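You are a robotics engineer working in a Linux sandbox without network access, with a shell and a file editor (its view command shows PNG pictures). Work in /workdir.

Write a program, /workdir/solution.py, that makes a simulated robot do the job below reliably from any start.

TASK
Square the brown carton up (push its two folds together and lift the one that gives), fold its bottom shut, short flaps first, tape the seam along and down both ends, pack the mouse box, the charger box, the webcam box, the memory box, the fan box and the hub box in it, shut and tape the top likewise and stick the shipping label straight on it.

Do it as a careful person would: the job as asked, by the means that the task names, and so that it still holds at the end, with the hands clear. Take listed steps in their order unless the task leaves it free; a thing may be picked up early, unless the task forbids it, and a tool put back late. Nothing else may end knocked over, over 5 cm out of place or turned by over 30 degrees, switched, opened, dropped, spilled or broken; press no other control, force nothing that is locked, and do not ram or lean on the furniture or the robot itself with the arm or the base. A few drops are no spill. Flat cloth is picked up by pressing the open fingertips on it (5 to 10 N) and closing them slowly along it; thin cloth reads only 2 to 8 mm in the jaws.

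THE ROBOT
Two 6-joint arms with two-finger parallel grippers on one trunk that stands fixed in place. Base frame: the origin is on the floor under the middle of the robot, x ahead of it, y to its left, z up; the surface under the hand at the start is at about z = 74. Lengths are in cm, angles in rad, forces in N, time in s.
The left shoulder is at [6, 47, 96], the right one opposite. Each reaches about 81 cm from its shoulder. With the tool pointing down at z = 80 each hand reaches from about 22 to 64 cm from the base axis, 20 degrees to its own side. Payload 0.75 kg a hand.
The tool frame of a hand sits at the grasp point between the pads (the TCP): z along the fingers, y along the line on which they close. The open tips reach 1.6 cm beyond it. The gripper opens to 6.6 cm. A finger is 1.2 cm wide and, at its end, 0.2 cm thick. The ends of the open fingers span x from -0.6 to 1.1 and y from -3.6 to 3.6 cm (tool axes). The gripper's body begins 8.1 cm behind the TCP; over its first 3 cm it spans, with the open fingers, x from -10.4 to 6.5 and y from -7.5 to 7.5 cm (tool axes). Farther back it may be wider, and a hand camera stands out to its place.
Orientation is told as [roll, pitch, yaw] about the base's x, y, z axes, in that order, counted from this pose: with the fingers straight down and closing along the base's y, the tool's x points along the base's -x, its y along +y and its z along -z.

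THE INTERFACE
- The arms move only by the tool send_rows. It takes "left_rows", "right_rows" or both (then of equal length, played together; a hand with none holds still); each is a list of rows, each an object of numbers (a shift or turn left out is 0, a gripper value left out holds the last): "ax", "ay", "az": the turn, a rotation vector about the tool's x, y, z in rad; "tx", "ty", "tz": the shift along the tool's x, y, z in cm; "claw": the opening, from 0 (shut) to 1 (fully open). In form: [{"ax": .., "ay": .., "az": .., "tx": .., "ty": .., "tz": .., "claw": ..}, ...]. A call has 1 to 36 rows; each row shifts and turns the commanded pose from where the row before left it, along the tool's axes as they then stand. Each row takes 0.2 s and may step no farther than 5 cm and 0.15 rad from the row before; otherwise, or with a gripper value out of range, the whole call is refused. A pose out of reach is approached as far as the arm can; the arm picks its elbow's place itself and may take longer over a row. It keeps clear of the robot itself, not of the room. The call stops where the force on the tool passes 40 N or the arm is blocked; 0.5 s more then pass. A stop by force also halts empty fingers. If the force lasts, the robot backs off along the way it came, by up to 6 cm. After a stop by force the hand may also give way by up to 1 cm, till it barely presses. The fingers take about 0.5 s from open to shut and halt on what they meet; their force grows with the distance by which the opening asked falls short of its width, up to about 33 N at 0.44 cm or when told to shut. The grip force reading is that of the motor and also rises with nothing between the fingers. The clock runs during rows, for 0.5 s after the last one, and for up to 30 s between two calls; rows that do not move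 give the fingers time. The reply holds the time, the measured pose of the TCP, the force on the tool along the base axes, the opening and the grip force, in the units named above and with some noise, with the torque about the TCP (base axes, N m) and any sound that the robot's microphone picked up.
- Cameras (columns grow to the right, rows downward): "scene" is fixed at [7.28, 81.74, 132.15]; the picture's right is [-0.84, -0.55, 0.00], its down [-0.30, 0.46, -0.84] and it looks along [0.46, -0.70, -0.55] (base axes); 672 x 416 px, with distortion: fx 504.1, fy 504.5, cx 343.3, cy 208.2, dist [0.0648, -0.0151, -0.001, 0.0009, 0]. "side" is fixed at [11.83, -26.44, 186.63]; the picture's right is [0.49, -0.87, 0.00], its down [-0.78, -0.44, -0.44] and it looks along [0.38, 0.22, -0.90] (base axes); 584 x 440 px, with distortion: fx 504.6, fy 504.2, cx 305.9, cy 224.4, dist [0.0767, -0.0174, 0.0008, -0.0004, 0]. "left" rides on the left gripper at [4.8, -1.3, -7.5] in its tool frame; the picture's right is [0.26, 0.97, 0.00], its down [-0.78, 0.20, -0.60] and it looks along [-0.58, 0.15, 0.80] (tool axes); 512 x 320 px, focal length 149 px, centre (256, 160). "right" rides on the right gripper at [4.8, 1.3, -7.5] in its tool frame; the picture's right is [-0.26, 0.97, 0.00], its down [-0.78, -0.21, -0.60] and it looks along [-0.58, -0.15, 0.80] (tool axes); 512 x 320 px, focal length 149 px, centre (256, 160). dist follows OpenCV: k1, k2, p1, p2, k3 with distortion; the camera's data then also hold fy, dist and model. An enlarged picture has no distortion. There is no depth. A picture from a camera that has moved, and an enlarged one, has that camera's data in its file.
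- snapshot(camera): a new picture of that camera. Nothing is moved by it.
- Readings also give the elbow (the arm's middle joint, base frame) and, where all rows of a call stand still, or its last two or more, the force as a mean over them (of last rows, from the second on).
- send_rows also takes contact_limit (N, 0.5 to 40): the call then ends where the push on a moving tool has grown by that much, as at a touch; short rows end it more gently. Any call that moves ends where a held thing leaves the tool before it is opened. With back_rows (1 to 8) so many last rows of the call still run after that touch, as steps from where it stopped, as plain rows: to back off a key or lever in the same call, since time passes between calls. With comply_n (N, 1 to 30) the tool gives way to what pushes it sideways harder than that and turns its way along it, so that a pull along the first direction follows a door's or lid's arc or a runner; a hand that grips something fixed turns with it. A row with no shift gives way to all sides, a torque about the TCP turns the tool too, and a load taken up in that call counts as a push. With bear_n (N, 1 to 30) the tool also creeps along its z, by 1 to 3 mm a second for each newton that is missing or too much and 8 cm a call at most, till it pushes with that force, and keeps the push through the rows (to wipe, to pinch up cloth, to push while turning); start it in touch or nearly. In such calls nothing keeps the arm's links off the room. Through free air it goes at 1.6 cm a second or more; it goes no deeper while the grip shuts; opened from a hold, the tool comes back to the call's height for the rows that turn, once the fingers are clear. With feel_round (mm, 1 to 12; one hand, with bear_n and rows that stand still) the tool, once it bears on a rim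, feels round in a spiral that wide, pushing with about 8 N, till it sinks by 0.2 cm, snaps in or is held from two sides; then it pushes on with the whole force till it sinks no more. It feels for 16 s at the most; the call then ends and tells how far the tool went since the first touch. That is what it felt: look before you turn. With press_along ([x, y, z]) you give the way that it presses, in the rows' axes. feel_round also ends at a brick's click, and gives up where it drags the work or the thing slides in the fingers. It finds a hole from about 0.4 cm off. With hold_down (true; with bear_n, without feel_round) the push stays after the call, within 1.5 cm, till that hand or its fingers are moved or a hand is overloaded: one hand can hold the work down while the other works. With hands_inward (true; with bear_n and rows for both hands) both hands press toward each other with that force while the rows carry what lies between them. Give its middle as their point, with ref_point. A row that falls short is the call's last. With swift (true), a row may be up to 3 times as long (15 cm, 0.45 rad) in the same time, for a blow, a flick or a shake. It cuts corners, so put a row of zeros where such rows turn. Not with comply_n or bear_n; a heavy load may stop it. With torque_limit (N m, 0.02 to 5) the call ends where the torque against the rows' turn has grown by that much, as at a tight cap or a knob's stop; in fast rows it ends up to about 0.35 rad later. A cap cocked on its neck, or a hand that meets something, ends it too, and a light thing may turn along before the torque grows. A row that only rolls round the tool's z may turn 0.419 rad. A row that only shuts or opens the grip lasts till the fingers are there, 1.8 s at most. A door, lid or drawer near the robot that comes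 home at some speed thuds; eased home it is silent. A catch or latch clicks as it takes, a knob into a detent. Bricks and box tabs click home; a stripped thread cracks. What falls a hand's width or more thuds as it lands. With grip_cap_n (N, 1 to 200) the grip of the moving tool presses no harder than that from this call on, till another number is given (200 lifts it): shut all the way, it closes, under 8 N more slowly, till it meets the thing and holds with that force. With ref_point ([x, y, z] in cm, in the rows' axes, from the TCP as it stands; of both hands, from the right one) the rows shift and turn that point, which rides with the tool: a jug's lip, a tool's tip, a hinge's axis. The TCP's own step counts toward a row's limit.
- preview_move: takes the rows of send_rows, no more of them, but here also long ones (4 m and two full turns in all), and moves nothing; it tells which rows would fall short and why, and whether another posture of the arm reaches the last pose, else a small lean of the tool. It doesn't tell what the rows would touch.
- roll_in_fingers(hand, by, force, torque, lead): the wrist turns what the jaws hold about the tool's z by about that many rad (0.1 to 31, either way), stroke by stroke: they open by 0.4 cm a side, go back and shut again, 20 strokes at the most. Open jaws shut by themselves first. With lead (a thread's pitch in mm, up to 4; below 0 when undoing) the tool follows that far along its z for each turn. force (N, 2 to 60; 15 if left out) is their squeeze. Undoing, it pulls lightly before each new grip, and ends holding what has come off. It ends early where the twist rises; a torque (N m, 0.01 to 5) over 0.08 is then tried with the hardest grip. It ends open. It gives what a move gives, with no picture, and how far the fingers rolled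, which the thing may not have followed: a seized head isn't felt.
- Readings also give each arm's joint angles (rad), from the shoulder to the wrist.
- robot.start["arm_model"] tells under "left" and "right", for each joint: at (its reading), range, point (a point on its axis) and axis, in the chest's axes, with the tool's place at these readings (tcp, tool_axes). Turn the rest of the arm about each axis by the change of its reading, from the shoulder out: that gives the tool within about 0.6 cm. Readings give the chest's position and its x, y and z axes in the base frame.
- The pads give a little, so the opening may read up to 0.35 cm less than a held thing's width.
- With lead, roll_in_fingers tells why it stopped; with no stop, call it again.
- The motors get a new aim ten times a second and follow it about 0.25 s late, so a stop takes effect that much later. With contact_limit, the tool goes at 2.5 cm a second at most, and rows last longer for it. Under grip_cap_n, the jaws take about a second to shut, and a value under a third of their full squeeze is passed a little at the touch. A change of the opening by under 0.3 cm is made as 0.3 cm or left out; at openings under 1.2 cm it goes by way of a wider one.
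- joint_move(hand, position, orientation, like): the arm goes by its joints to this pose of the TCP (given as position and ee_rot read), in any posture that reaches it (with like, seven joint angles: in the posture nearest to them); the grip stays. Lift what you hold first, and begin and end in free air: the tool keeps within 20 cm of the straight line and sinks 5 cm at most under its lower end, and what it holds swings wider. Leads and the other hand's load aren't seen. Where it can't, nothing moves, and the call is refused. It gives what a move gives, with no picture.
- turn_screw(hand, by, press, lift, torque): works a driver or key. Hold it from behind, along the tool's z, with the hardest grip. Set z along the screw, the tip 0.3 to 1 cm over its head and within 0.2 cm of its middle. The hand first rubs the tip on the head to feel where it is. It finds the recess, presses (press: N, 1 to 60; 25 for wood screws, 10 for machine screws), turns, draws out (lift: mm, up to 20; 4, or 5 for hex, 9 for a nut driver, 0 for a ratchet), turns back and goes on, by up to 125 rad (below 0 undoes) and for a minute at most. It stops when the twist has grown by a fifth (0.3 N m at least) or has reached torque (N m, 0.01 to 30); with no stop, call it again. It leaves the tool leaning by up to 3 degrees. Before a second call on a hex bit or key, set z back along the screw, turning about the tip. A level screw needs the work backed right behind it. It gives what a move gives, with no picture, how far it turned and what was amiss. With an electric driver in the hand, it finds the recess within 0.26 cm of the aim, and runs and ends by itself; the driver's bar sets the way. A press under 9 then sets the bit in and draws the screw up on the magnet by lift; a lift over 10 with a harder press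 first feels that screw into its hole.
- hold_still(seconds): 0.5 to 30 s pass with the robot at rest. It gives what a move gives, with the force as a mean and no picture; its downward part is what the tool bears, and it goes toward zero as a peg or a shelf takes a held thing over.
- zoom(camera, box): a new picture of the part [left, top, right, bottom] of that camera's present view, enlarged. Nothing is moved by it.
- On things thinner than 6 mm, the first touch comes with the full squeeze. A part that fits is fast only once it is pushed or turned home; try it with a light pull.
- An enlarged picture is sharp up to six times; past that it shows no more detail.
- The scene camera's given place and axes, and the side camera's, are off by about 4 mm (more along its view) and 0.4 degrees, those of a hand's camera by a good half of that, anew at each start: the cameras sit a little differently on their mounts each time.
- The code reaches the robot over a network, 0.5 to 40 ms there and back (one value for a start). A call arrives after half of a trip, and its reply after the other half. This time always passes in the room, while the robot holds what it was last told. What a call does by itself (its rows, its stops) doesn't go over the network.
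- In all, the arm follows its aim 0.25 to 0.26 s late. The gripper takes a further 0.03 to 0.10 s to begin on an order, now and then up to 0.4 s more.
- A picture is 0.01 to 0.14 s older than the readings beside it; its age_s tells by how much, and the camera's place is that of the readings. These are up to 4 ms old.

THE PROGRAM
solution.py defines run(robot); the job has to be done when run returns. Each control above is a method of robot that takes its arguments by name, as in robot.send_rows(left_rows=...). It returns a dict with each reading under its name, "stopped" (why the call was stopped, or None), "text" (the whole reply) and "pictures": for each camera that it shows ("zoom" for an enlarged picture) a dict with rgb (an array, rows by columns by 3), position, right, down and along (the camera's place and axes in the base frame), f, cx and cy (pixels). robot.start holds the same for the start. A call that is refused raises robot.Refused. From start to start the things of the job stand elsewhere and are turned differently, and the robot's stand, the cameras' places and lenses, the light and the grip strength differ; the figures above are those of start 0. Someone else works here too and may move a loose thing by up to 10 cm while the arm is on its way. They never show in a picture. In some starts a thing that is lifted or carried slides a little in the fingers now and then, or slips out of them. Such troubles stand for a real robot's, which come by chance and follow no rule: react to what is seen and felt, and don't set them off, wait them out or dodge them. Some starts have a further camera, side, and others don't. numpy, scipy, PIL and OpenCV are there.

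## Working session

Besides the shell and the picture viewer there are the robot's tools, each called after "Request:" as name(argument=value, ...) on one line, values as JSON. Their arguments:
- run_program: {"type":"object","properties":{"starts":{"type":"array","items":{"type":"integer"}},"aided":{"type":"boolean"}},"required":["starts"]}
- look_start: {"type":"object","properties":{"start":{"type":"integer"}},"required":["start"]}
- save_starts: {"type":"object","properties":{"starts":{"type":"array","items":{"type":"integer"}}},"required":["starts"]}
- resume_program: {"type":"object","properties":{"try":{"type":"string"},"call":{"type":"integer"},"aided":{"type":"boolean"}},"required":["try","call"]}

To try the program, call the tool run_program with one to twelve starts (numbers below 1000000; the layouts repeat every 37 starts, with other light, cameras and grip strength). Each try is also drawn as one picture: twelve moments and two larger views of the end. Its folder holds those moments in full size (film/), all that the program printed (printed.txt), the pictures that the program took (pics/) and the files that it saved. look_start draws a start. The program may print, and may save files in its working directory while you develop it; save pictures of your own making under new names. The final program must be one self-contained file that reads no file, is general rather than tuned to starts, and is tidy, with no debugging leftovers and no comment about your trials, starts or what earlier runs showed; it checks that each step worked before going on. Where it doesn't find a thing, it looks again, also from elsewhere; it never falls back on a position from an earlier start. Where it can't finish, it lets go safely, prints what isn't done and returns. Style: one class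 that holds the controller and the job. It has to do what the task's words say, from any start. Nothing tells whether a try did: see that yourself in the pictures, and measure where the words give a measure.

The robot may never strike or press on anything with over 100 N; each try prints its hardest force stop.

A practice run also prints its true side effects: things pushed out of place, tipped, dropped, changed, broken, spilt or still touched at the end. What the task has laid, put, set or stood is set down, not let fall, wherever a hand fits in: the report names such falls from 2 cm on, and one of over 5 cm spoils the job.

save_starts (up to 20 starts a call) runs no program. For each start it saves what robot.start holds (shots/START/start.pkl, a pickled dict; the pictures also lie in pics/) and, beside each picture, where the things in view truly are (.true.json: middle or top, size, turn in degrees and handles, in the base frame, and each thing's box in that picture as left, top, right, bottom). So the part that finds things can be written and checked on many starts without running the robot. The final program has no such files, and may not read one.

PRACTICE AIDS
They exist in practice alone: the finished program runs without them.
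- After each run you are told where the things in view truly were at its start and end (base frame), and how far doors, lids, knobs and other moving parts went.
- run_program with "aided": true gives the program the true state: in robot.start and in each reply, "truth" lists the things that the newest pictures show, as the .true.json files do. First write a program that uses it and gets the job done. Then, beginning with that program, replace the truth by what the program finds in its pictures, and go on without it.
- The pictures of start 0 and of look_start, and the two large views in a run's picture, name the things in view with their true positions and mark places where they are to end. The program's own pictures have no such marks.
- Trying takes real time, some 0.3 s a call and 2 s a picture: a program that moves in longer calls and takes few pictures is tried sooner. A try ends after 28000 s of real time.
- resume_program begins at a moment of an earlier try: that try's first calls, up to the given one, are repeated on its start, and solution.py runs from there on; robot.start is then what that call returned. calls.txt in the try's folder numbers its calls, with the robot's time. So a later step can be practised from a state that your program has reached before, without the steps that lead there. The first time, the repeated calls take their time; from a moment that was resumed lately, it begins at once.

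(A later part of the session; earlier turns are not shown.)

```bash
cd /workdir && cat p/g_job.py | sed -n 420,800p
```

```text
        frame = self.hover('carton', runs, 5.3)
        halfway = at_height(crate - 2.5 * AHEAD, 87.2)
        self.clamp_and_turn(compose(frame, (grip, np.eye(3)))[0], halfway, 95)
        again = halfway + 3.9 * AHEAD
        self.move({hand: [clamping(side, again + rise * UP, roll, 2.5) for roll, rise in ((0, 3), (SQUARE, 3))]
                   for hand, side in SIDE.items()})
        end = crate + vec(-2, 0, 3.3)
        self.clamp_and_turn(again, end, 92)
        self.move({hand: [clamping(side, end + 16 * UP, 0, 8)] for hand, side in SIDE.items()})
        self.things['carton'], self.taped_shut = thing('crate', crate, 0, np.zeros(5)), False
        self.find('carton', HANDS)

    def bend_flaps(self, pose_at, angles, seconds, leave):
        """Bends two opposite flaps of the open carton with both hands, and holds them till they have set."""
        runs = {hand: [shifted(pose_at(side, angles[0]), 7 * UP)] + [pose_at(side, angle) for angle in angles]
                for hand, side in SIDE.items()}
        frame = self.hover('carton', runs, 0)
        self.move({hand: run[1:2] for hand, run in runs.items()}, 12, frame)
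        self.settle(*HANDS)
        self.move({hand: run[2:] for hand, run in runs.items()}, 6, frame)
        self.wait(seconds)
        self.move({hand: [pose_at(side, angle) for angle in leave] + [shifted(pose_at(side, leave[-1] * .75), 8 * UP)]
                   for hand, side in SIDE.items()}, 8, frame)

    def spread_long_flaps(self):
        self.bend_flaps(inside_long_flap, np.linspace(15, -150, 12), 4, (-110, -85, -60))
        self.things['carton'].angles[3:] = -SQUARE
        if self.find('carton', HANDS, [3, 4]).angles[3:].max() > np.radians(-70):
            raise RuntimeError('a long flap does not stay out')

    def fold_top_short_flaps(self):
        for push in 150, 154:
            self.bend_flaps(at_short_middle, np.linspace(-15, push, 9), 18, (85, 60))
            self.things['carton'].angles[1:3] = np.radians(87)
            if self.find('carton', HANDS, [1, 2]).angles[1:3].min() > np.radians(82):
                return
        raise RuntimeError('a short flap does not stay down')

    def shove_to_tape_place(self):
        self.park(RIGHT)
        frame = self.hover('carton', {LEFT: [shifted(shoving(12), 12 * UP), shoving(12), shoving(-10)]}, FULL_OPENING)
        end = vec(frame[0][0], self.tape_place[1], frame[0][2]), np.eye(3)
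        self.move({LEFT: [shoving(12), shoving(1)]}, 10, frame)
        self.settle(LEFT)
        self.move({LEFT: [compose(frame, shoving(0)), compose(end, shoving(0))]}, 4)
        self.move({LEFT: [shoving(12), shifted(shoving(12), 12 * UP)]}, 10, end)
        self.things['carton'].pose = end
        self.find('carton', [LEFT])

    # ------------------------------------------------------------ tape and label

    def rearing_way(self, home):
        """The way up from the gun's place that has most room and does not overtax the shoulder."""
        others = np.vstack([PLATFORM, self.solids('gun')])
        points = np.vstack([lattice(shape('gun', ())[0], 3), hand_points(AT_HANDLE, 2)])
        hanging = compose((self.tape_place + vec(0, -20, 93), np.eye(3)), rolling(9, 0, 10))

        def way_along(pull):
            """It swings no more than the wrist needs."""
            way, swing = [home], 0
            for share, rise in (.2, 0), (.4, 0), (.6, 0), (.8, 0), (1, 0), (1, 4), (1, 9):
                for swing in np.arange(swing, 2, .1):
                    pose = compose(home, reared(share * pull + rise * UP, 1.1 * share + .015 * rise, swing))
                    if backward(RIGHT, compose(pose, AT_HANDLE), self.error[RIGHT], margin=.1) is not None:
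                        break
                way.append(pose)
            return way + [hanging]

        def merit(way):
            tools = [compose(pose, AT_HANDLE) for pose in way]
            if self.posture(RIGHT, tools) is None:
                return -99
            levers = [norm((np.array([place - WRIST_TO_TOOL * axes[:, 2], place]) - SHOULDER[RIGHT])[:, :2])
                      for place, axes in tools]
            room = min(gap_between(place + points @ axes.T, others) for place, axes in filled(way)[2:])
            return min(room, 2) - .3 * max(0, np.max(np.dot(levers, (1.53, .85))) - 125)

        pulls = itertools.product((14, 18, 22, 26, 30), (0, .15, -.15, .3, .45))
        return max((way_along(-length * mix(AHEAD, ACROSS, angle)) for length, angle in pulls), key=merit)

    def grip_gun(self, load):
        left_at = self.things['gun'].pose
        frame = self.close_in(RIGHT, 'gun', AT_HANDLE, 4.6, 5)
        if norm(frame[0] - left_at[0]) > 2.5:
            self.gun_home = frame
        self.move({RIGHT: [AT_HANDLE]}, 6, frame)
        self.settle(RIGHT, within=.3)
        self.grip(RIGHT, 0)
        self.handle_width = self.width(RIGHT)
        if abs(self.handle_width - 2.1) > .3:
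            raise RuntimeError('the tape gun is not in the fingers')
        self.hold(RIGHT, 'gun', load)

    def let_go_of_gun(self):
        self.release(RIGHT, 4.6)
        self.things['gun'].pose = self.gun_home
        self.move({RIGHT: [shifted(self.aim(RIGHT), 12 * UP)]})
        self.find('gun', [RIGHT])

    def slide_gun_home(self):
        for _ in range(3):
            if apart(self.things['gun'].pose, self.gun_home) < 1:
                return
            self.grip_gun(0)
            self.move_gun([self.gun_home], 4)
            self.let_go_of_gun()
        if apart(self.things['gun'].pose, self.gun_home) > 2:
            raise RuntimeError('the tape gun does not come to its place')

    def take_gun(self):
        """Takes the gun by its handle and rears it up, so that it hangs from the fingers."""
        self.grip_gun(4.4)
        self.move_gun(self.rearing_way(self.things['gun'].pose)[1:], 8)

    def move_gun(self, poses, speed, frame=(np.zeros(3), np.eye(3))):
        self.move({RIGHT: [self.holding(RIGHT, pose) for pose in poses]}, speed, frame)

    def gauge_gun(self, side=-1):
        """Looks how the gun sits.

        It has twisted away from the end that it last pressed on, by as much as the jaws have opened.
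        """
        arm = self.arm[RIGHT]
        twist = np.interp(self.width(RIGHT) - self.handle_width, (0, .23, .45, .7, 1.1),
                          np.radians((0, 10, 17, 24, 32)))
        arm.grasp = compose((0 * UP, turn(UP * (-side * twist - heading(-arm.grasp[1][:, 0])))), arm.grasp)
        self.things['gun'].pose = compose(self.at(RIGHT), arm.grasp)
        self.gauge(RIGHT, vec(1, .15, .5, .04, .12, .04))

    def put_gun_back(self):
        way = self.rearing_way(self.gun_home)[::-1]
        self.move_gun(way[:1], 10)
        self.gauge_gun()
        self.move_gun(way, 8)
        self.let_go_of_gun()

    def roll(self, speed, *steps):
        """Moves the hanging gun along the seam, as little askew as the wrist allows."""
        frame = self.things['carton'].pose
        for skew in np.arange(.05, .5, .02):
            tools = [self.holding(RIGHT, compose(frame, rolling(*step, skew))) for step in steps]
            to_spare = skew > .18 or backward(RIGHT, tools[-1], self.error[RIGHT], margin=.13) is not None
            if to_spare and self.track(RIGHT, filled([self.aim(RIGHT)] + tools)[1:], self.arm[RIGHT].wish):
                break
        self.move({RIGHT: tools}, speed)

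    def roller_height(self):
        return compose(self.things['gun'].pose, (ROLLER, np.eye(3)))[0][2] - self.things['carton'].pose[0][2] - LID

    def feel_roller(self):
        """While the roller bears on the lid, learns how far the gun has slid through the fingers."""
        arm = self.arm[RIGHT]
        arm.grasp = compose(arm.grasp, ((self.roller_height() - 1.2) * AHEAD, np.eye(3)))

    def tape_end(self, side, tilt, torque):
        """Rolls the tape up the far end (side 1) or down the near one.

        A straight grip gives way before the roller presses enough, so the hand turns on till the handle jams in it.
        """
        heights = [-4.6, -1.25] if side > 0 else [-1.25, -4.85]
        self.roll(6, (13.3 * side, -3.3 - .8 * side, tilt))
        self.settle(RIGHT, within=.35)
        free, inward = self.aim(RIGHT), -side * self.things['carton'].pose[1][:, 0]
        rest, twist = self.reading['right_torque'][1], 0
        self.move({RIGHT: [shifted(free, 1.4 * inward)]}, 5)
        for _ in range(3):
            rise = (self.aim(RIGHT)[0] - free[0]) * UP
            while (lacking := torque - side * (rest - self.reading['right_torque'][1])) > .06:
                twist += np.clip(.2 * lacking, .035, .15)
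                if twist > .65:
                    raise RuntimeError('the roller finds no hold on the end of the carton')
                pressed = shifted(free, rise + (1.4 + twist) * inward)
                self.move({RIGHT: [compose(pressed, (0 * UP, turn(UP * side * twist)))]}, 5)
            self.gauge_gun(side)
            for height in heights:
                way = height - self.roller_height()
                self.move({RIGHT: [shifted(self.aim(RIGHT), (way + np.clip(way, -.2, .2)) * UP)]}, 1.2)
            if len(re.findall(r'\brip\b', self.reading['text'])) >= 2:
                break
            heights, torque = [height + .2 * np.sign(height + 2.5) for height in heights], torque + .1
        self.move({RIGHT: [lifted(free, self.aim(RIGHT)[0][2] + 2.5 - side)]}, 6)
        self.gauge_gun(side)

    def check_tape(self):
        """Makes sure that the seam and both ends are more orange than the card beside them.

        The tape glares in some views, so the best view of each place counts.
        """
        frame, solids = self.things['carton'].pose, self.solids()
        path = [((side * 11.4, 0, LID - down), side * AHEAD) for side in (1, -1) for down in (1.2, 2.7, 4.3)]
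        path += [((along, 0, LID + .1), UP) for along in np.arange(-9.9, 10, 1.8)]
        middles, normals = np.transpose(path, (1, 0, 2)) @ frame[1].T
        points = frame[0] + middles[:, None] + np.outer((-1.2, 1.2, -5, 5), frame[1][:, 1])
        self.park(LEFT)
        far, near = ([(side * out, across, LID + rise) for out in (23, 19) for across in (-8, -12, -16)
                      for rise in (4, 8, 12, 16)]
                     for side in (1, -1))
        above = [(along, across, LID + rise) for rise in (16, 20) for across in (-13, -9) for along in (0, -5)]
        views = [view for eyes, point, radius in ((far, points[1], 8), (above, points[11], 13), (near, points[4], 8))
                 for view in self.peer(RIGHT, frame[0] + np.dot(eyes, frame[1].T), point.mean(0), radius)]
        self.park(RIGHT)
        excess = np.full(len(path), -9.)
        for view in views + self.look(frame[0] + LID * UP, 14):
            seen = in_sight(view, (points + .3 * normals[:, None]).reshape(-1, 3), solids).reshape(-1, 4)
            seen &= (unit(view.pose[0] - points) * normals[:, None]).sum(2) > .2
            saturation = np.ma.array(sample(balanced(view)[1], project(view, points)), mask=~seen)
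            excess = np.maximum(excess, (saturation[:, :2].mean(1) - saturation[:, 2:].mean(1)).filled(-9))
        far_end, near_end, seam = excess[1:3].max(), excess[4:6].max(), np.median(excess[6:])
        if min(excess[excess > -9].min(initial=1), far_end, near_end, seam) < .05:
            raise RuntimeError('the tape does not run all along the seam and down both ends')

    def tape_seam(self):
        """Runs the tape up the far end, along the seam and down the near end."""
        self.close_long_flaps()
        self.take_gun()
        self.roll(10, (13.3, 3, 10))
        self.gauge_gun()
        frame = self.find('carton').pose
        self.tape_end(1, 8, 1.1)
        self.roll(5, (13, 3, 10), (10, 3, 10))
        self.roll(2.5, (10, -.3, 10))
        self.feel_roller()
        self.roll(3, (10, -.6, 10), (5, -.6, 10))
        self.taped_shut = True
        self.move({LEFT: [leaning(1, vec(-2, across, LID + rise))
                          for across, rise in ((-1.3, 1.5), (5.5, 1.5), (5.5, -2))]}, 7, frame)
        self.roll(4, (-10.7, -.6, 10))
        self.feel_roller()
        self.roll(3, (-11, 1.5, 10), (-14, 1.5, 15))
        self.roll(8, (-14, .5, 35))
        self.tape_end(-1, 60, .87)
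        self.roll(6, (-16, -2, 40), (-17, 9, 20))
        self.move({LEFT: [leaning(1, vec(-2, 16, LID + 8))]}, 15, frame)
        self.move_gun([shifted(rolling(-8, 12, -40), -16 * ACROSS)], 15, frame)
        self.put_gun_back()
        self.slide_gun_home()
        self.find('carton')
        self.check_tape()

    def peel_label(self):
        """Takes the label by its free end, with the hand swung so that it can go on to the carton."""
        feeder = self.things['feeder'].pose
        onward = compose(inverse(feeder), self.things['carton'].pose)

        def way(swing):
            laying = [compose(onward, at_label(point, swing)) for point in LAYING]
            return [at_label(point, swing) for point in PEELING] + laying

        def merit(swing):
            """The hand needs room, and its wrist should not have to straighten."""
            run = [compose(feeder, pose) for pose in way(swing)]
            joints = self.posture(RIGHT, run)
            if joints is None:
                return -9
            bend = np.abs(self.track(RIGHT, filled(run), joints))[:, 4].min()
            room = gap_between(hand_points(run[1], 3), np.vstack([PLATFORM, self.solids('feeder')]))
            return min(1.5, room) + min(1, 4 * bend)

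        self.park(LEFT)
        self.swing = max((-.5, .5, -.25, .25, -.75, .75, 0), key=merit)
        peel = way(self.swing)[:len(PEELING)]
        feeder = self.hover('feeder', {RIGHT: way(self.swing)}, 3)
        self.move({RIGHT: peel[1:2]}, 10, feeder)
        self.settle(RIGHT)
        self.move({RIGHT: peel[2:3]}, 5, feeder)
        self.settle(RIGHT, within=.15)
        self.grip(RIGHT, 0)
        self.move({RIGHT: peel[3:]}, 3, feeder)
        left_behind = self.spot('feeder', self.things['feeder'], self.look(feeder[0], 12))
        if left_behind and left_behind.colour > .45:
            raise RuntimeError('the label is still on its feeder')

    def lay_label(self):
        """Lays the label beside the tape from its far edge on; the left hand holds it while the right one lets go."""
        frame = self.find('carton').pose
        lay = [at_label(point, self.swing) for point in LAYING]
        hold = [leaning(1, LABEL_EDGE + vec(-2.5, 1, rise), .7) for rise in (7, 2, -.8)]
        direct = filled([self.aim(RIGHT)] + [compose(frame, pose) for pose in lay])
        if not self.track(RIGHT, direct, self.arm[RIGHT].wish):
            self.approach(RIGHT, lay, frame)
        self.move({RIGHT: lay[:2]}, 10, frame)
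        self.settle(RIGHT, within=.15)
        self.move({RIGHT: lay[2:]}, 3, frame)
        self.approach(LEFT, hold, frame, 0)
        self.move({LEFT: hold[1:]}, 5, frame)
        self.grip(RIGHT, 1.3)
        self.move({RIGHT: [shifted(lay[-1], way) for way in (vec(-3, 0, .3), vec(-5, 0, 8))]}, 4, frame)
        self.move({LEFT: hold[:1]}, 8, frame)
        self.park(LEFT)

    def press_label(self):
        dabs = [fingertips(LABEL_EDGE + vec(along, 0, rise), mix(-UP, AHEAD, .5), -AHEAD)
                for along in np.linspace(-.7, -10.7, 9) for rise in (1, -.5, 1)]
        frame = self.hover('carton', {RIGHT: [shifted(dabs[0], 4 * UP)] + dabs}, 4)
        self.move({RIGHT: dabs[:1]}, 8, frame)
        self.move({RIGHT: dabs[1:]}, 3, frame)
        self.move({RIGHT: [shifted(dabs[-1], 6 * UP)]}, 8, frame)
        self.park(RIGHT)
        place, axes = compose(self.find('carton').pose, (LABEL_EDGE - LABEL[0] / 2 * AHEAD, np.eye(3)))
        label = self.spot('label', thing('label', place, axes=axes), self.look(place, 11))
        if not label or norm(turn_of(label.pose[1] @ axes.T)) > .15:
            raise RuntimeError('the label does not lie straight on the carton')

    # ------------------------------------------------------------ the whole job

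    def steps(self):
        return [('find the things', self.survey),
                ('make room', self.make_room),
                ('square the carton up', self.square_up),
                ('stand it up', self.stand_up),
                ('fold the short bottom flaps', self.fold_bottom_short_flaps),
                ('shut and tape the bottom', self.tape_seam),
                ('turn the carton over', self.turn_over),
                ('spread its long flaps', self.spread_long_flaps),
                *((f'pack the {name} box', functools.partial(self.pack, name)) for name in PACKING),
                ('fold the short top flaps', self.fold_top_short_flaps),
                ('push the carton to the tape gun', self.shove_to_tape_place),
                ('shut and tape the top', self.tape_seam),
                ('peel the label off', self.peel_label),
                ('lay it on the carton', self.lay_label),
                ('press it down', self.press_label),
                ('take the hands away', functools.partial(self.park, *HANDS))]

    def back_off(self, hand):
        """Stops pressing on what the hand may touch, and draws it back: along its fingers if it can, then upward."""
        if norm(self.lag(hand)) > .6:
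            self.move({hand: [shifted(self.aim(hand), min(2 * norm(self.lag(hand)), 4) * unit(self.lag(hand)))]}, 6)
        for rise in 0, 4:
            pose = self.aim(hand)
            for way in rise * UP - 5 * pose[1][:, 2], 3 * UP - 3 * pose[1][:, 2], 5 * UP:
                if self.track(hand, straight(pose, shifted(pose, way), 4), self.arm[hand].wish):
                    self.move({hand: [shifted(pose, way)]}, 6)
                    break

    def free_hand(self, hand):
        """Puts down what the hand holds, or looks where it has fallen, and draws the hand back."""
        name, width = self.arm[hand].held, self.width(hand)
        if name == 'gun' and width > 1.5:
            self.back_off(hand)
            return self.put_gun_back()
        if name in BOXES and width > 1.5:
            return self.set_box_down(hand)
        if name == 'carton' and width > .1:
            lowest = corners(solids_of(self.things[name]))[..., 2].min()
            self.move({hand: [shifted(self.aim(hand), (TABLE - lowest) * UP)]}, 4)
        if name or width > .1:
            self.release(hand, min(FULL_OPENING, width + 1.5))
        self.back_off(hand)
        if name not in (None, 'carton'):
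            self.find_fallen(name, hand)

    def recover(self):
        """Takes the hands away, and looks at the carton anew."""
        for hand in LEFT, RIGHT:
            self.free_hand(hand)
        self.park(*HANDS)
        if 'carton' in self.things:
            flaps = () if self.taped_shut else range(1, 5)
            self.find('carton', loose=[0] if self.things['carton'].kind == 'lying' else flaps)

    def attempt(self, *actions):
        """Whether the actions went through."""
        try:
            for action in actions:
                action()
        except Exception as trouble:
            print('Trouble:', trouble)
            return False
        return True

    def work(self):
        steps = self.steps()
        for done, (_, step) in enumerate(steps):
            if not self.attempt(step) and not any(self.attempt(self.recover, step) for _ in range(RETRIES)):
                self.attempt(self.recover)
                return print('Not done:', '; '.join(title for title, _ in steps[done:]))


def run(robot):
    Packer(robot).work()
```

```bash
cd /workdir && cat p/a_geo.py | sed -n 1,120p; cat sub.py
```

```text
"""Sets up a carton, packs six boxes in it, tapes it shut and labels it.

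Lengths are in cm. A pose is a pair of a place and a matrix whose columns are its axes.
"""
import contextlib
import copy
import functools
import itertools
import re
from types import SimpleNamespace

import cv2
import numpy as np
from scipy.spatial.transform import Rotation

HANDS = LEFT, RIGHT = 'left', 'right'
SIDE = {LEFT: 1, RIGHT: -1}
AHEAD, ACROSS, UP = np.eye(3)
DOWNWARD = np.diag([-1., 1., -1.])
TABLE = 74.
TIP = 1.6
FULL_OPENING = 6.6
NOTHING = np.zeros((0, 5, 3))


# ---------------------------------------------------------------- geometry

def vec(*values):
    return np.array(values, float)


def norm(v):
    return np.linalg.norm(v, axis=-1)


def unit(v):
    return v / np.maximum(norm(v), 1e-9)[..., None]


def turn(vector):
    """The matrix of a rotation vector."""
    return cv2.Rodrigues(np.asarray(vector, float))[0]


def turn_of(matrix):
    """The rotation vector of a matrix."""
    return Rotation.from_matrix(matrix).as_rotvec()


def wrap(angle, period=2 * np.pi):
    return (angle + period / 2) % period - period / 2


def heading(v):
    return np.arctan2(v[1], v[0])


def mix(a, b, angle):
    """The direction that is turned from a toward b by the angle."""
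    return a * np.cos(angle) + b * np.sin(angle)


def at_height(point, z):
    return vec(point[0], point[1], z)


def axes_from(z, x):
    """Axes with this z, and with their x as near to the given one as can be."""
    z = unit(z)
    x = unit(x - (x @ z) * z)
    return np.column_stack([x, np.cross(z, x), z])


def fingertips(point, z, x):
    """The tool pose that has the ends of the fingers at the point."""
    axes = axes_from(z, x)
    return point - TIP * axes[:, 2], axes


def shifted(pose, by):
    return pose[0] + by, pose[1]


def compose(outer, inner):
    return outer[0] + outer[1] @ inner[0], outer[1] @ inner[1]


def inverse(pose):
    return -pose[1].T @ pose[0], pose[1].T


def block(low, high, pose=(np.zeros(3), np.eye(3))):
    """A solid box between two corners, as five rows: its middle, its half size and its three axes."""
    low, high = vec(*low), vec(*high)
    return np.vstack([pose[0] + pose[1] @ (low + high) / 2, np.abs(high - low) / 2, pose[1].T])


def placed(solids, pose):
    out = solids @ pose[1].T
    out[:, 0] += pose[0]
    out[:, 1] = solids[:, 1]
    return out


def grown(solids, by):
    out = solids.copy()
    out[:, 1] += by
    return out


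CORNERS = np.array(list(itertools.product((-1., 1.), repeat=3)))
BOX_EDGES = np.array([(i, i | bit) for bit in (1, 2, 4) for i in range(8) if not i & bit])


def corners(solids):
    return solids[:, :1] + (CORNERS * solids[:, 1:2]) @ solids[:, 2:]


def box_edges(solids, piece=2.5):
    """The edges of boxes, cut into short pieces, without those across thin sheets."""
def sub(f,a,b,n=1):
    f='/workdir/p/'+{'a':'a_geo','b':'b_things','c':'c_see','d':'d_poses','e':'e_arms','f':'f_look','g':'g_job'}.get(f,f)+'.py'
    s=open(f).read(); assert s.count(a)>=1,('missing',a); assert n==0 or s.count(a)==n,('count',s.count(a),a); open(f,'w').write(s.replace(a,b))
def rep(f,a,z,b):
    """replace from a up to (not including) z"""
    f='/workdir/p/'+{'a':'a_geo','b':'b_things','c':'c_see','d':'d_poses','e':'e_arms','f':'f_look','g':'g_job'}.get(f,f)+'.py'
    s=open(f).read(); assert s.count(a)==1,(s.count(a),a); i=s.index(a); j=s.index(z,i+1) if z else len(s); open(f,'w').write(s[:i]+b+s[j:])
```

```bash
cd /workdir && cat p/e_arms.py
```

```text
# ---------------------------------------------------------------- the robot at work

TABLE_TOP = np.array([block((10, -90, 70), (110, 90, TABLE))])
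BACKDROP = np.array([block((72, -90, TABLE), (110, 90, 130))])
CARRYING_HEIGHT = 93.
RETRIES = 3


def finger_points(opening):
    return np.array([(x * (.6 + .29 * back), side * (opening / 2 + outer * (.25 + .27 * back)), TIP - back)
                     for back in (0, 1.2, 2.5, 4, 5.5, 7.1) for x in (-1, 0, 1) for side in (-1, 1)
                     for outer in (0, 1)])


BODY_POINTS = lattice(HAND_BODY, 3.8)


def hand_points(pose, opening):
    return pose[0] + np.vstack([finger_points(opening), BODY_POINTS]) @ pose[1].T


def gap_between(points, solids):
    return distances(points, solids).min(initial=99)


def steps_needed(start, end, speed):
    turned = norm(turn_of(end[1] @ start[1].T))
    return int(max(norm(end[0] - start[0]) / (.2 * speed), turned / min(.12, .012 * speed))) + 1


def straight(start, end, count):
    """Poses in even steps after the start, up to the end."""
    spin = turn_of(end[1] @ start[1].T)
    return [(start[0] + share * (end[0] - start[0]), turn(share * spin) @ start[1])
            for share in np.arange(1, count + 1) / count]


def filled(poses):
    return poses[:1] + [pose for start, end in zip(poses, poses[1:])
                        for pose in straight(start, end, steps_needed(start, end, 15))]


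def apart(first, second):
    """How far two poses differ; a tenth of a radian counts as a centimetre."""
    return max(norm(first[0] - second[0]), 10 * norm(turn_of(first[1] @ second[1].T)))


def lifted(pose, height):
    return at_height(pose[0], height), pose[1]


class Packer:
    """Keeps what is known of the arms, the cameras and the things, and does the job step by step."""

    def __init__(self, robot):
        self.robot, self.reading, self.cameras = robot, robot.start, robot.start['pictures']
        self.error = {camera: np.zeros(len(NO_ERROR) if camera in HANDS else 6) for camera in self.cameras}
        self.mount = {camera: view_of(camera, picture, None, None).told for camera, picture in self.cameras.items()}
        self.arm = {hand: SimpleNamespace(held=None, grasp=None, load=0., way=np.zeros(6)) for hand in HANDS}
        for hand in HANDS:
            self.mount[hand] = compose(inverse(forward(hand, self.joints(hand))[0]), self.mount[hand])
            self.take_over(hand)
        self.things, self.wood, self.taped_shut = {}, dict.fromkeys(self.cameras, 255 * WOOD), False
        self.wood_end = self.gun_home = self.handle_width = self.swing = None
        self.flat_place = self.stand_place = self.tape_place = self.packing_place = None

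    # ------------------------------------------------------------ moving

    def joints(self, hand):
        return np.delete(self.reading[hand + '_joint angles'], 2) * MIRROR[hand]

    def width(self, hand):
        return self.reading[hand + '_width']

    def tool(self, hand, joints):
        return forward(hand, joints, self.error[hand])[0]

    def at(self, hand):
        return self.tool(hand, self.joints(hand))

    def aim(self, hand):
        return self.tool(hand, self.arm[hand].wish)

    def lag(self, hand):
        """How far the tool is kept from its aim."""
        return self.at(hand)[0] - self.aim(hand)[0]

    def take_over(self, hand):
        """Goes on from where the arm is."""
        arm = self.arm[hand]
        arm.wish, arm.bias, arm.synced = self.joints(hand), np.zeros(6), False
        arm.command = forward(hand, arm.wish)[0]

    def heed(self, reading):
        """Takes in the reply to a move."""
        self.reading = reading
        for hand, arm in self.arm.items():
            if arm.held:
                self.things[arm.held].pose = compose(self.at(hand), arm.grasp)
        if reading['stopped'] or 'out of reach' in reading['text']:
            for hand in HANDS:
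                self.take_over(hand)
            raise RuntimeError(f"the arm stopped short ({reading['stopped'] or 'out of reach'})")

    def sync(self, hand):
        """In free air, brings the arm by its joints to the commanded pose that is kept here."""
        arm = self.arm[hand]
        (place, axes), arm.synced = arm.command, False
        with contextlib.suppress(self.robot.Refused):
            self.heed(self.robot.joint_move(hand=hand, position=place.tolist(),
                                            like=np.insert(arm.wish * MIRROR[hand], 2, 0).tolist(),
                                            orientation=Rotation.from_matrix(axes @ DOWNWARD).as_euler('xyz').tolist()))
            arm.synced = True

    def row(self, hand, joints):
        """The row that brings the arm to these joint angles, for all its sag and friction."""
        arm = self.arm[hand]
        sag, friction = sag_and_friction(hand, joints, arm.load)
        arm.way = np.clip(arm.way + 4 * (joints - arm.wish) / friction, -1, 1)
        arm.bias, arm.wish = arm.bias * np.exp(-1.5 * np.abs(joints - arm.wish).max()), joints
        shift, axes = compose(inverse(arm.command), forward(hand, joints - sag + arm.way * friction + arm.bias)[0])
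        spin = turn_of(axes)
        share = 1 / max(1, norm(shift) / 4.95, norm(spin) / .148)
        arm.command = compose(arm.command, (share * shift, turn(share * spin)))
        return dict(zip(('tx', 'ty', 'tz', 'ax', 'ay', 'az'), (share * np.r_[shift, spin]).tolist()))

    def play(self, paths, opening=None):
        """Sends the arms along equally long lists of joint angles."""
        for start in range(0, max(map(len, paths.values())), 36):
            rows = {hand + '_rows': [self.row(hand, joints) for joints in path[start:start + 36]]
                    for hand, path in paths.items()}
            for hand_rows in rows.values() if opening is not None else ():
                hand_rows[0]['claw'] = float(np.clip(opening / FULL_OPENING, 0, 1))
            self.heed(self.robot.send_rows(**rows))

    def wait(self, seconds):
        self.reading = self.robot.hold_still(seconds=seconds)

    def grip(self, hand, opening):
        self.play({hand: [self.arm[hand].wish] * 4}, opening)

    def hold(self, hand, name, load=0.):
        arm = self.arm[hand]
        arm.held, arm.grasp, arm.load = name, compose(inverse(self.at(hand)), self.things[name].pose), load

    def release(self, hand, opening):
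        self.arm[hand].held, self.arm[hand].load = None, 0.
        self.grip(hand, opening)

    def holding(self, hand, pose):
        """The tool pose that gives the held thing this pose."""
        return compose(pose, inverse(self.arm[hand].grasp))

    def settle(self, *hands, within=.2):
        """In free air, trims the command till the tools are at their aims."""
        for _ in range(3):
            astray = [hand for hand in hands if norm(self.lag(hand)) > within
                      or norm(turn_of(self.at(hand)[1].T @ self.aim(hand)[1])) > .015]
            if not astray:
                return
            for hand in astray:
                arm = self.arm[hand]
                miss = arm.wish - self.joints(hand)
                miss *= np.abs(miss) > .0012
                way = np.where(miss, np.sign(miss), arm.way)
                caution = .3 * (way - arm.way) * sag_and_friction(hand, arm.wish, arm.load)[1]
                arm.bias, arm.way = arm.bias + miss.clip(-.03, .03) - caution, way
            self.play({hand: [self.arm[hand].wish] * 2 for hand in astray})

    def track(self, hand, poses, joints):
        """The joint angles for a run of close poses; None if the arm cannot follow it."""
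        path = [joints]
        for pose in poses:
            path.append(backward(hand, pose, self.error[hand], path[-1]))
            if path[-1] is None or np.abs(path[-1] - path[-2]).max() > .9:
                return None
        return path[1:]

    def posture(self, hand, poses):
        """Joint angles at the first pose from which the arm can go through them all; None if there are none."""
        first = backward(hand, poses[0], self.error[hand], margin=-9)
        if first is None:
            return None
        flipped = np.r_[first[:3], wrap(first[3] + np.pi), -first[4], wrap(first[5] + np.pi)]
        run = filled(poses)
        paths = (self.track(hand, run, joints) for joints in (first, flipped))
        return next((path[0] for path in paths if path), None)

    def move(self, goals, speed=15., frame=(np.zeros(3), np.eye(3))):
        """Takes the tools through their lists of poses, in straight lines and in step."""
        runs = {hand: [self.aim(hand)] for hand in goals}
        for poses in zip(*goals.values()):
            ends = dict(zip(goals, (compose(frame, pose) for pose in poses)))
            count = max(steps_needed(runs[hand][-1], ends[hand], speed) for hand in goals)
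            for hand in goals:
                runs[hand] += straight(runs[hand][-1], ends[hand], count)
        paths = {hand: self.track(hand, run[1:], self.arm[hand].wish) for hand, run in runs.items()}
        if None in paths.values():
            raise RuntimeError('a pose is out of reach')
        self.play(paths)

    def solids(self, *without):
        return np.vstack([NOTHING] + [solids_of(item) for name, item in self.things.items() if name not in without])

    def arm_solids(self, hand):
        return arm_solids(hand, self.joints(hand), self.error[hand], self.width(hand))

    def obstacles(self, hand):
        other = RIGHT if hand == LEFT else LEFT
        return np.vstack([TABLE_TOP, BACKDROP, PLATFORM, self.arm_solids(other), self.solids(self.arm[hand].held)])

    def joint_line(self, hand, start, end):
        """Joint angles in even steps that fit in rows."""
        count = int(np.abs(end - start).max() / .125) + 1
        while True:
            path = list(np.linspace(start, end, count + 1))
            poses = [self.tool(hand, joints) for joints in path]
            worst = max(max(norm(a[0] - b[0]) / 4.2, norm(turn_of(a[1].T @ b[1])) / .125)
                        for a, b in zip(poses, poses[1:]))
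            if worst <= 1:
                return path[1:]
            count = int(count * worst) + 1

    def route(self, hand, goal):
        """Joint angles that lead to the goal, clear of all that is known."""
        arm, obstacles = self.arm[hand], self.obstacles(hand)
        carried = [lattice(placed(shape(self.things[arm.held].kind, ())[0], arm.grasp), 3)] if arm.held else []
        local = np.vstack([finger_points(self.width(hand)), BODY_POINTS] + carried)

        def gaps(joints):
            (place, axes), elbow, wrist, _ = forward(hand, joints, self.error[hand])
            return np.minimum(distances(place + local @ axes.T, obstacles).min(1),
                              distances(np.linspace(elbow, wrist, 7), obstacles).min(1) - 5)

        def above(joints):
            pose = self.tool(hand, joints)
            inward = unit(at_height(SHOULDER[hand] - pose[0], 0))
            ways = 6 * UP, 14 * UP + 4 * inward, 24 * UP + 10 * inward, 8 * UP - 8 * pose[1][:, 2], 10 * UP - 3 * inward
            found = (backward(hand, shifted(pose, way), self.error[hand], joints) for way in ways)
            return [()] + [(tuple(joints),) for joints in found if joints is not None]

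        @functools.lru_cache(None)
        def leg(start, end, margin):
            path = self.joint_line(hand, vec(*start), vec(*end))
            return path if all((gaps(joints) >= np.minimum(margin, least)).all() for joints in path) else None

        least = np.minimum(gaps(arm.wish), gaps(goal)) - .3
        middle, dice = (arm.wish + goal) / 2, np.random.default_rng(0)
        scattered = middle - vec(0, .4, 0, 0, 0, 0) + dice.normal(0, .4, (12, 6))
        vias = [PARK * MIRROR[hand], *scattered.clip(LOWEST + .1, HIGHEST - .1)]
        routes = [(tuple(arm.wish), *out, *via, *back, tuple(goal)) for out, via, back in
                  itertools.product(above(arm.wish), [()] + [(tuple(via),) for via in vias], above(goal))]
        routes.sort(key=lambda stops: norm(np.diff(stops, axis=0) * (2, 2, 2, 1, 1, .5)).sum())
        for margin, stops in itertools.product((3, 1.3, .2), routes):
            if all(leg(*ends, margin) for ends in zip(stops, stops[1:])):
                return [joints for ends in zip(stops, stops[1:]) for joints in leg(*ends, margin)]
        raise RuntimeError('the arm finds no free way')

    def pass_straight_wrist(self, hand, path):
        """Rows steer the wrist badly while it is straight, so the arm goes by its joints there if it can."""
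        before = copy.copy(self.arm[hand])
        for joints in path:
            self.row(hand, joints)
        self.sync(hand)
        if not self.arm[hand].synced:
            self.arm[hand] = before
            self.play({hand: path})
            if np.abs(self.joints(hand) - path[-1]).max() > .5:
                self.take_over(hand)
                raise RuntimeError('the arm does not get past its straight wrist')

    def travel(self, hand, goal, opening=None):
        if np.abs(goal - self.arm[hand].wish).max() > 1e-3 or opening is not None:
            path = self.route(hand, goal) + [goal]
            for bent, part in itertools.groupby(path, lambda joints: joints is goal or abs(joints[4]) > .25):
                if bent:
                    self.play({hand: list(part)}, opening)
                else:
                    self.pass_straight_wrist(hand, list(part))
        if not self.arm[hand].synced:
            self.sync(hand)

    def approach(self, hand, poses, frame=(np.zeros(3), np.eye(3)), opening=None):
        """Travels to the first pose, in a posture from which the others can be followed."""
        goal = self.posture(hand, [compose(frame, pose) for pose in poses])
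        if goal is None:
            raise RuntimeError('a pose is out of reach')
        self.travel(hand, goal, opening)

    def park(self, *hands):
        for hand in hands:
            self.travel(hand, PARK * MIRROR[hand])
```

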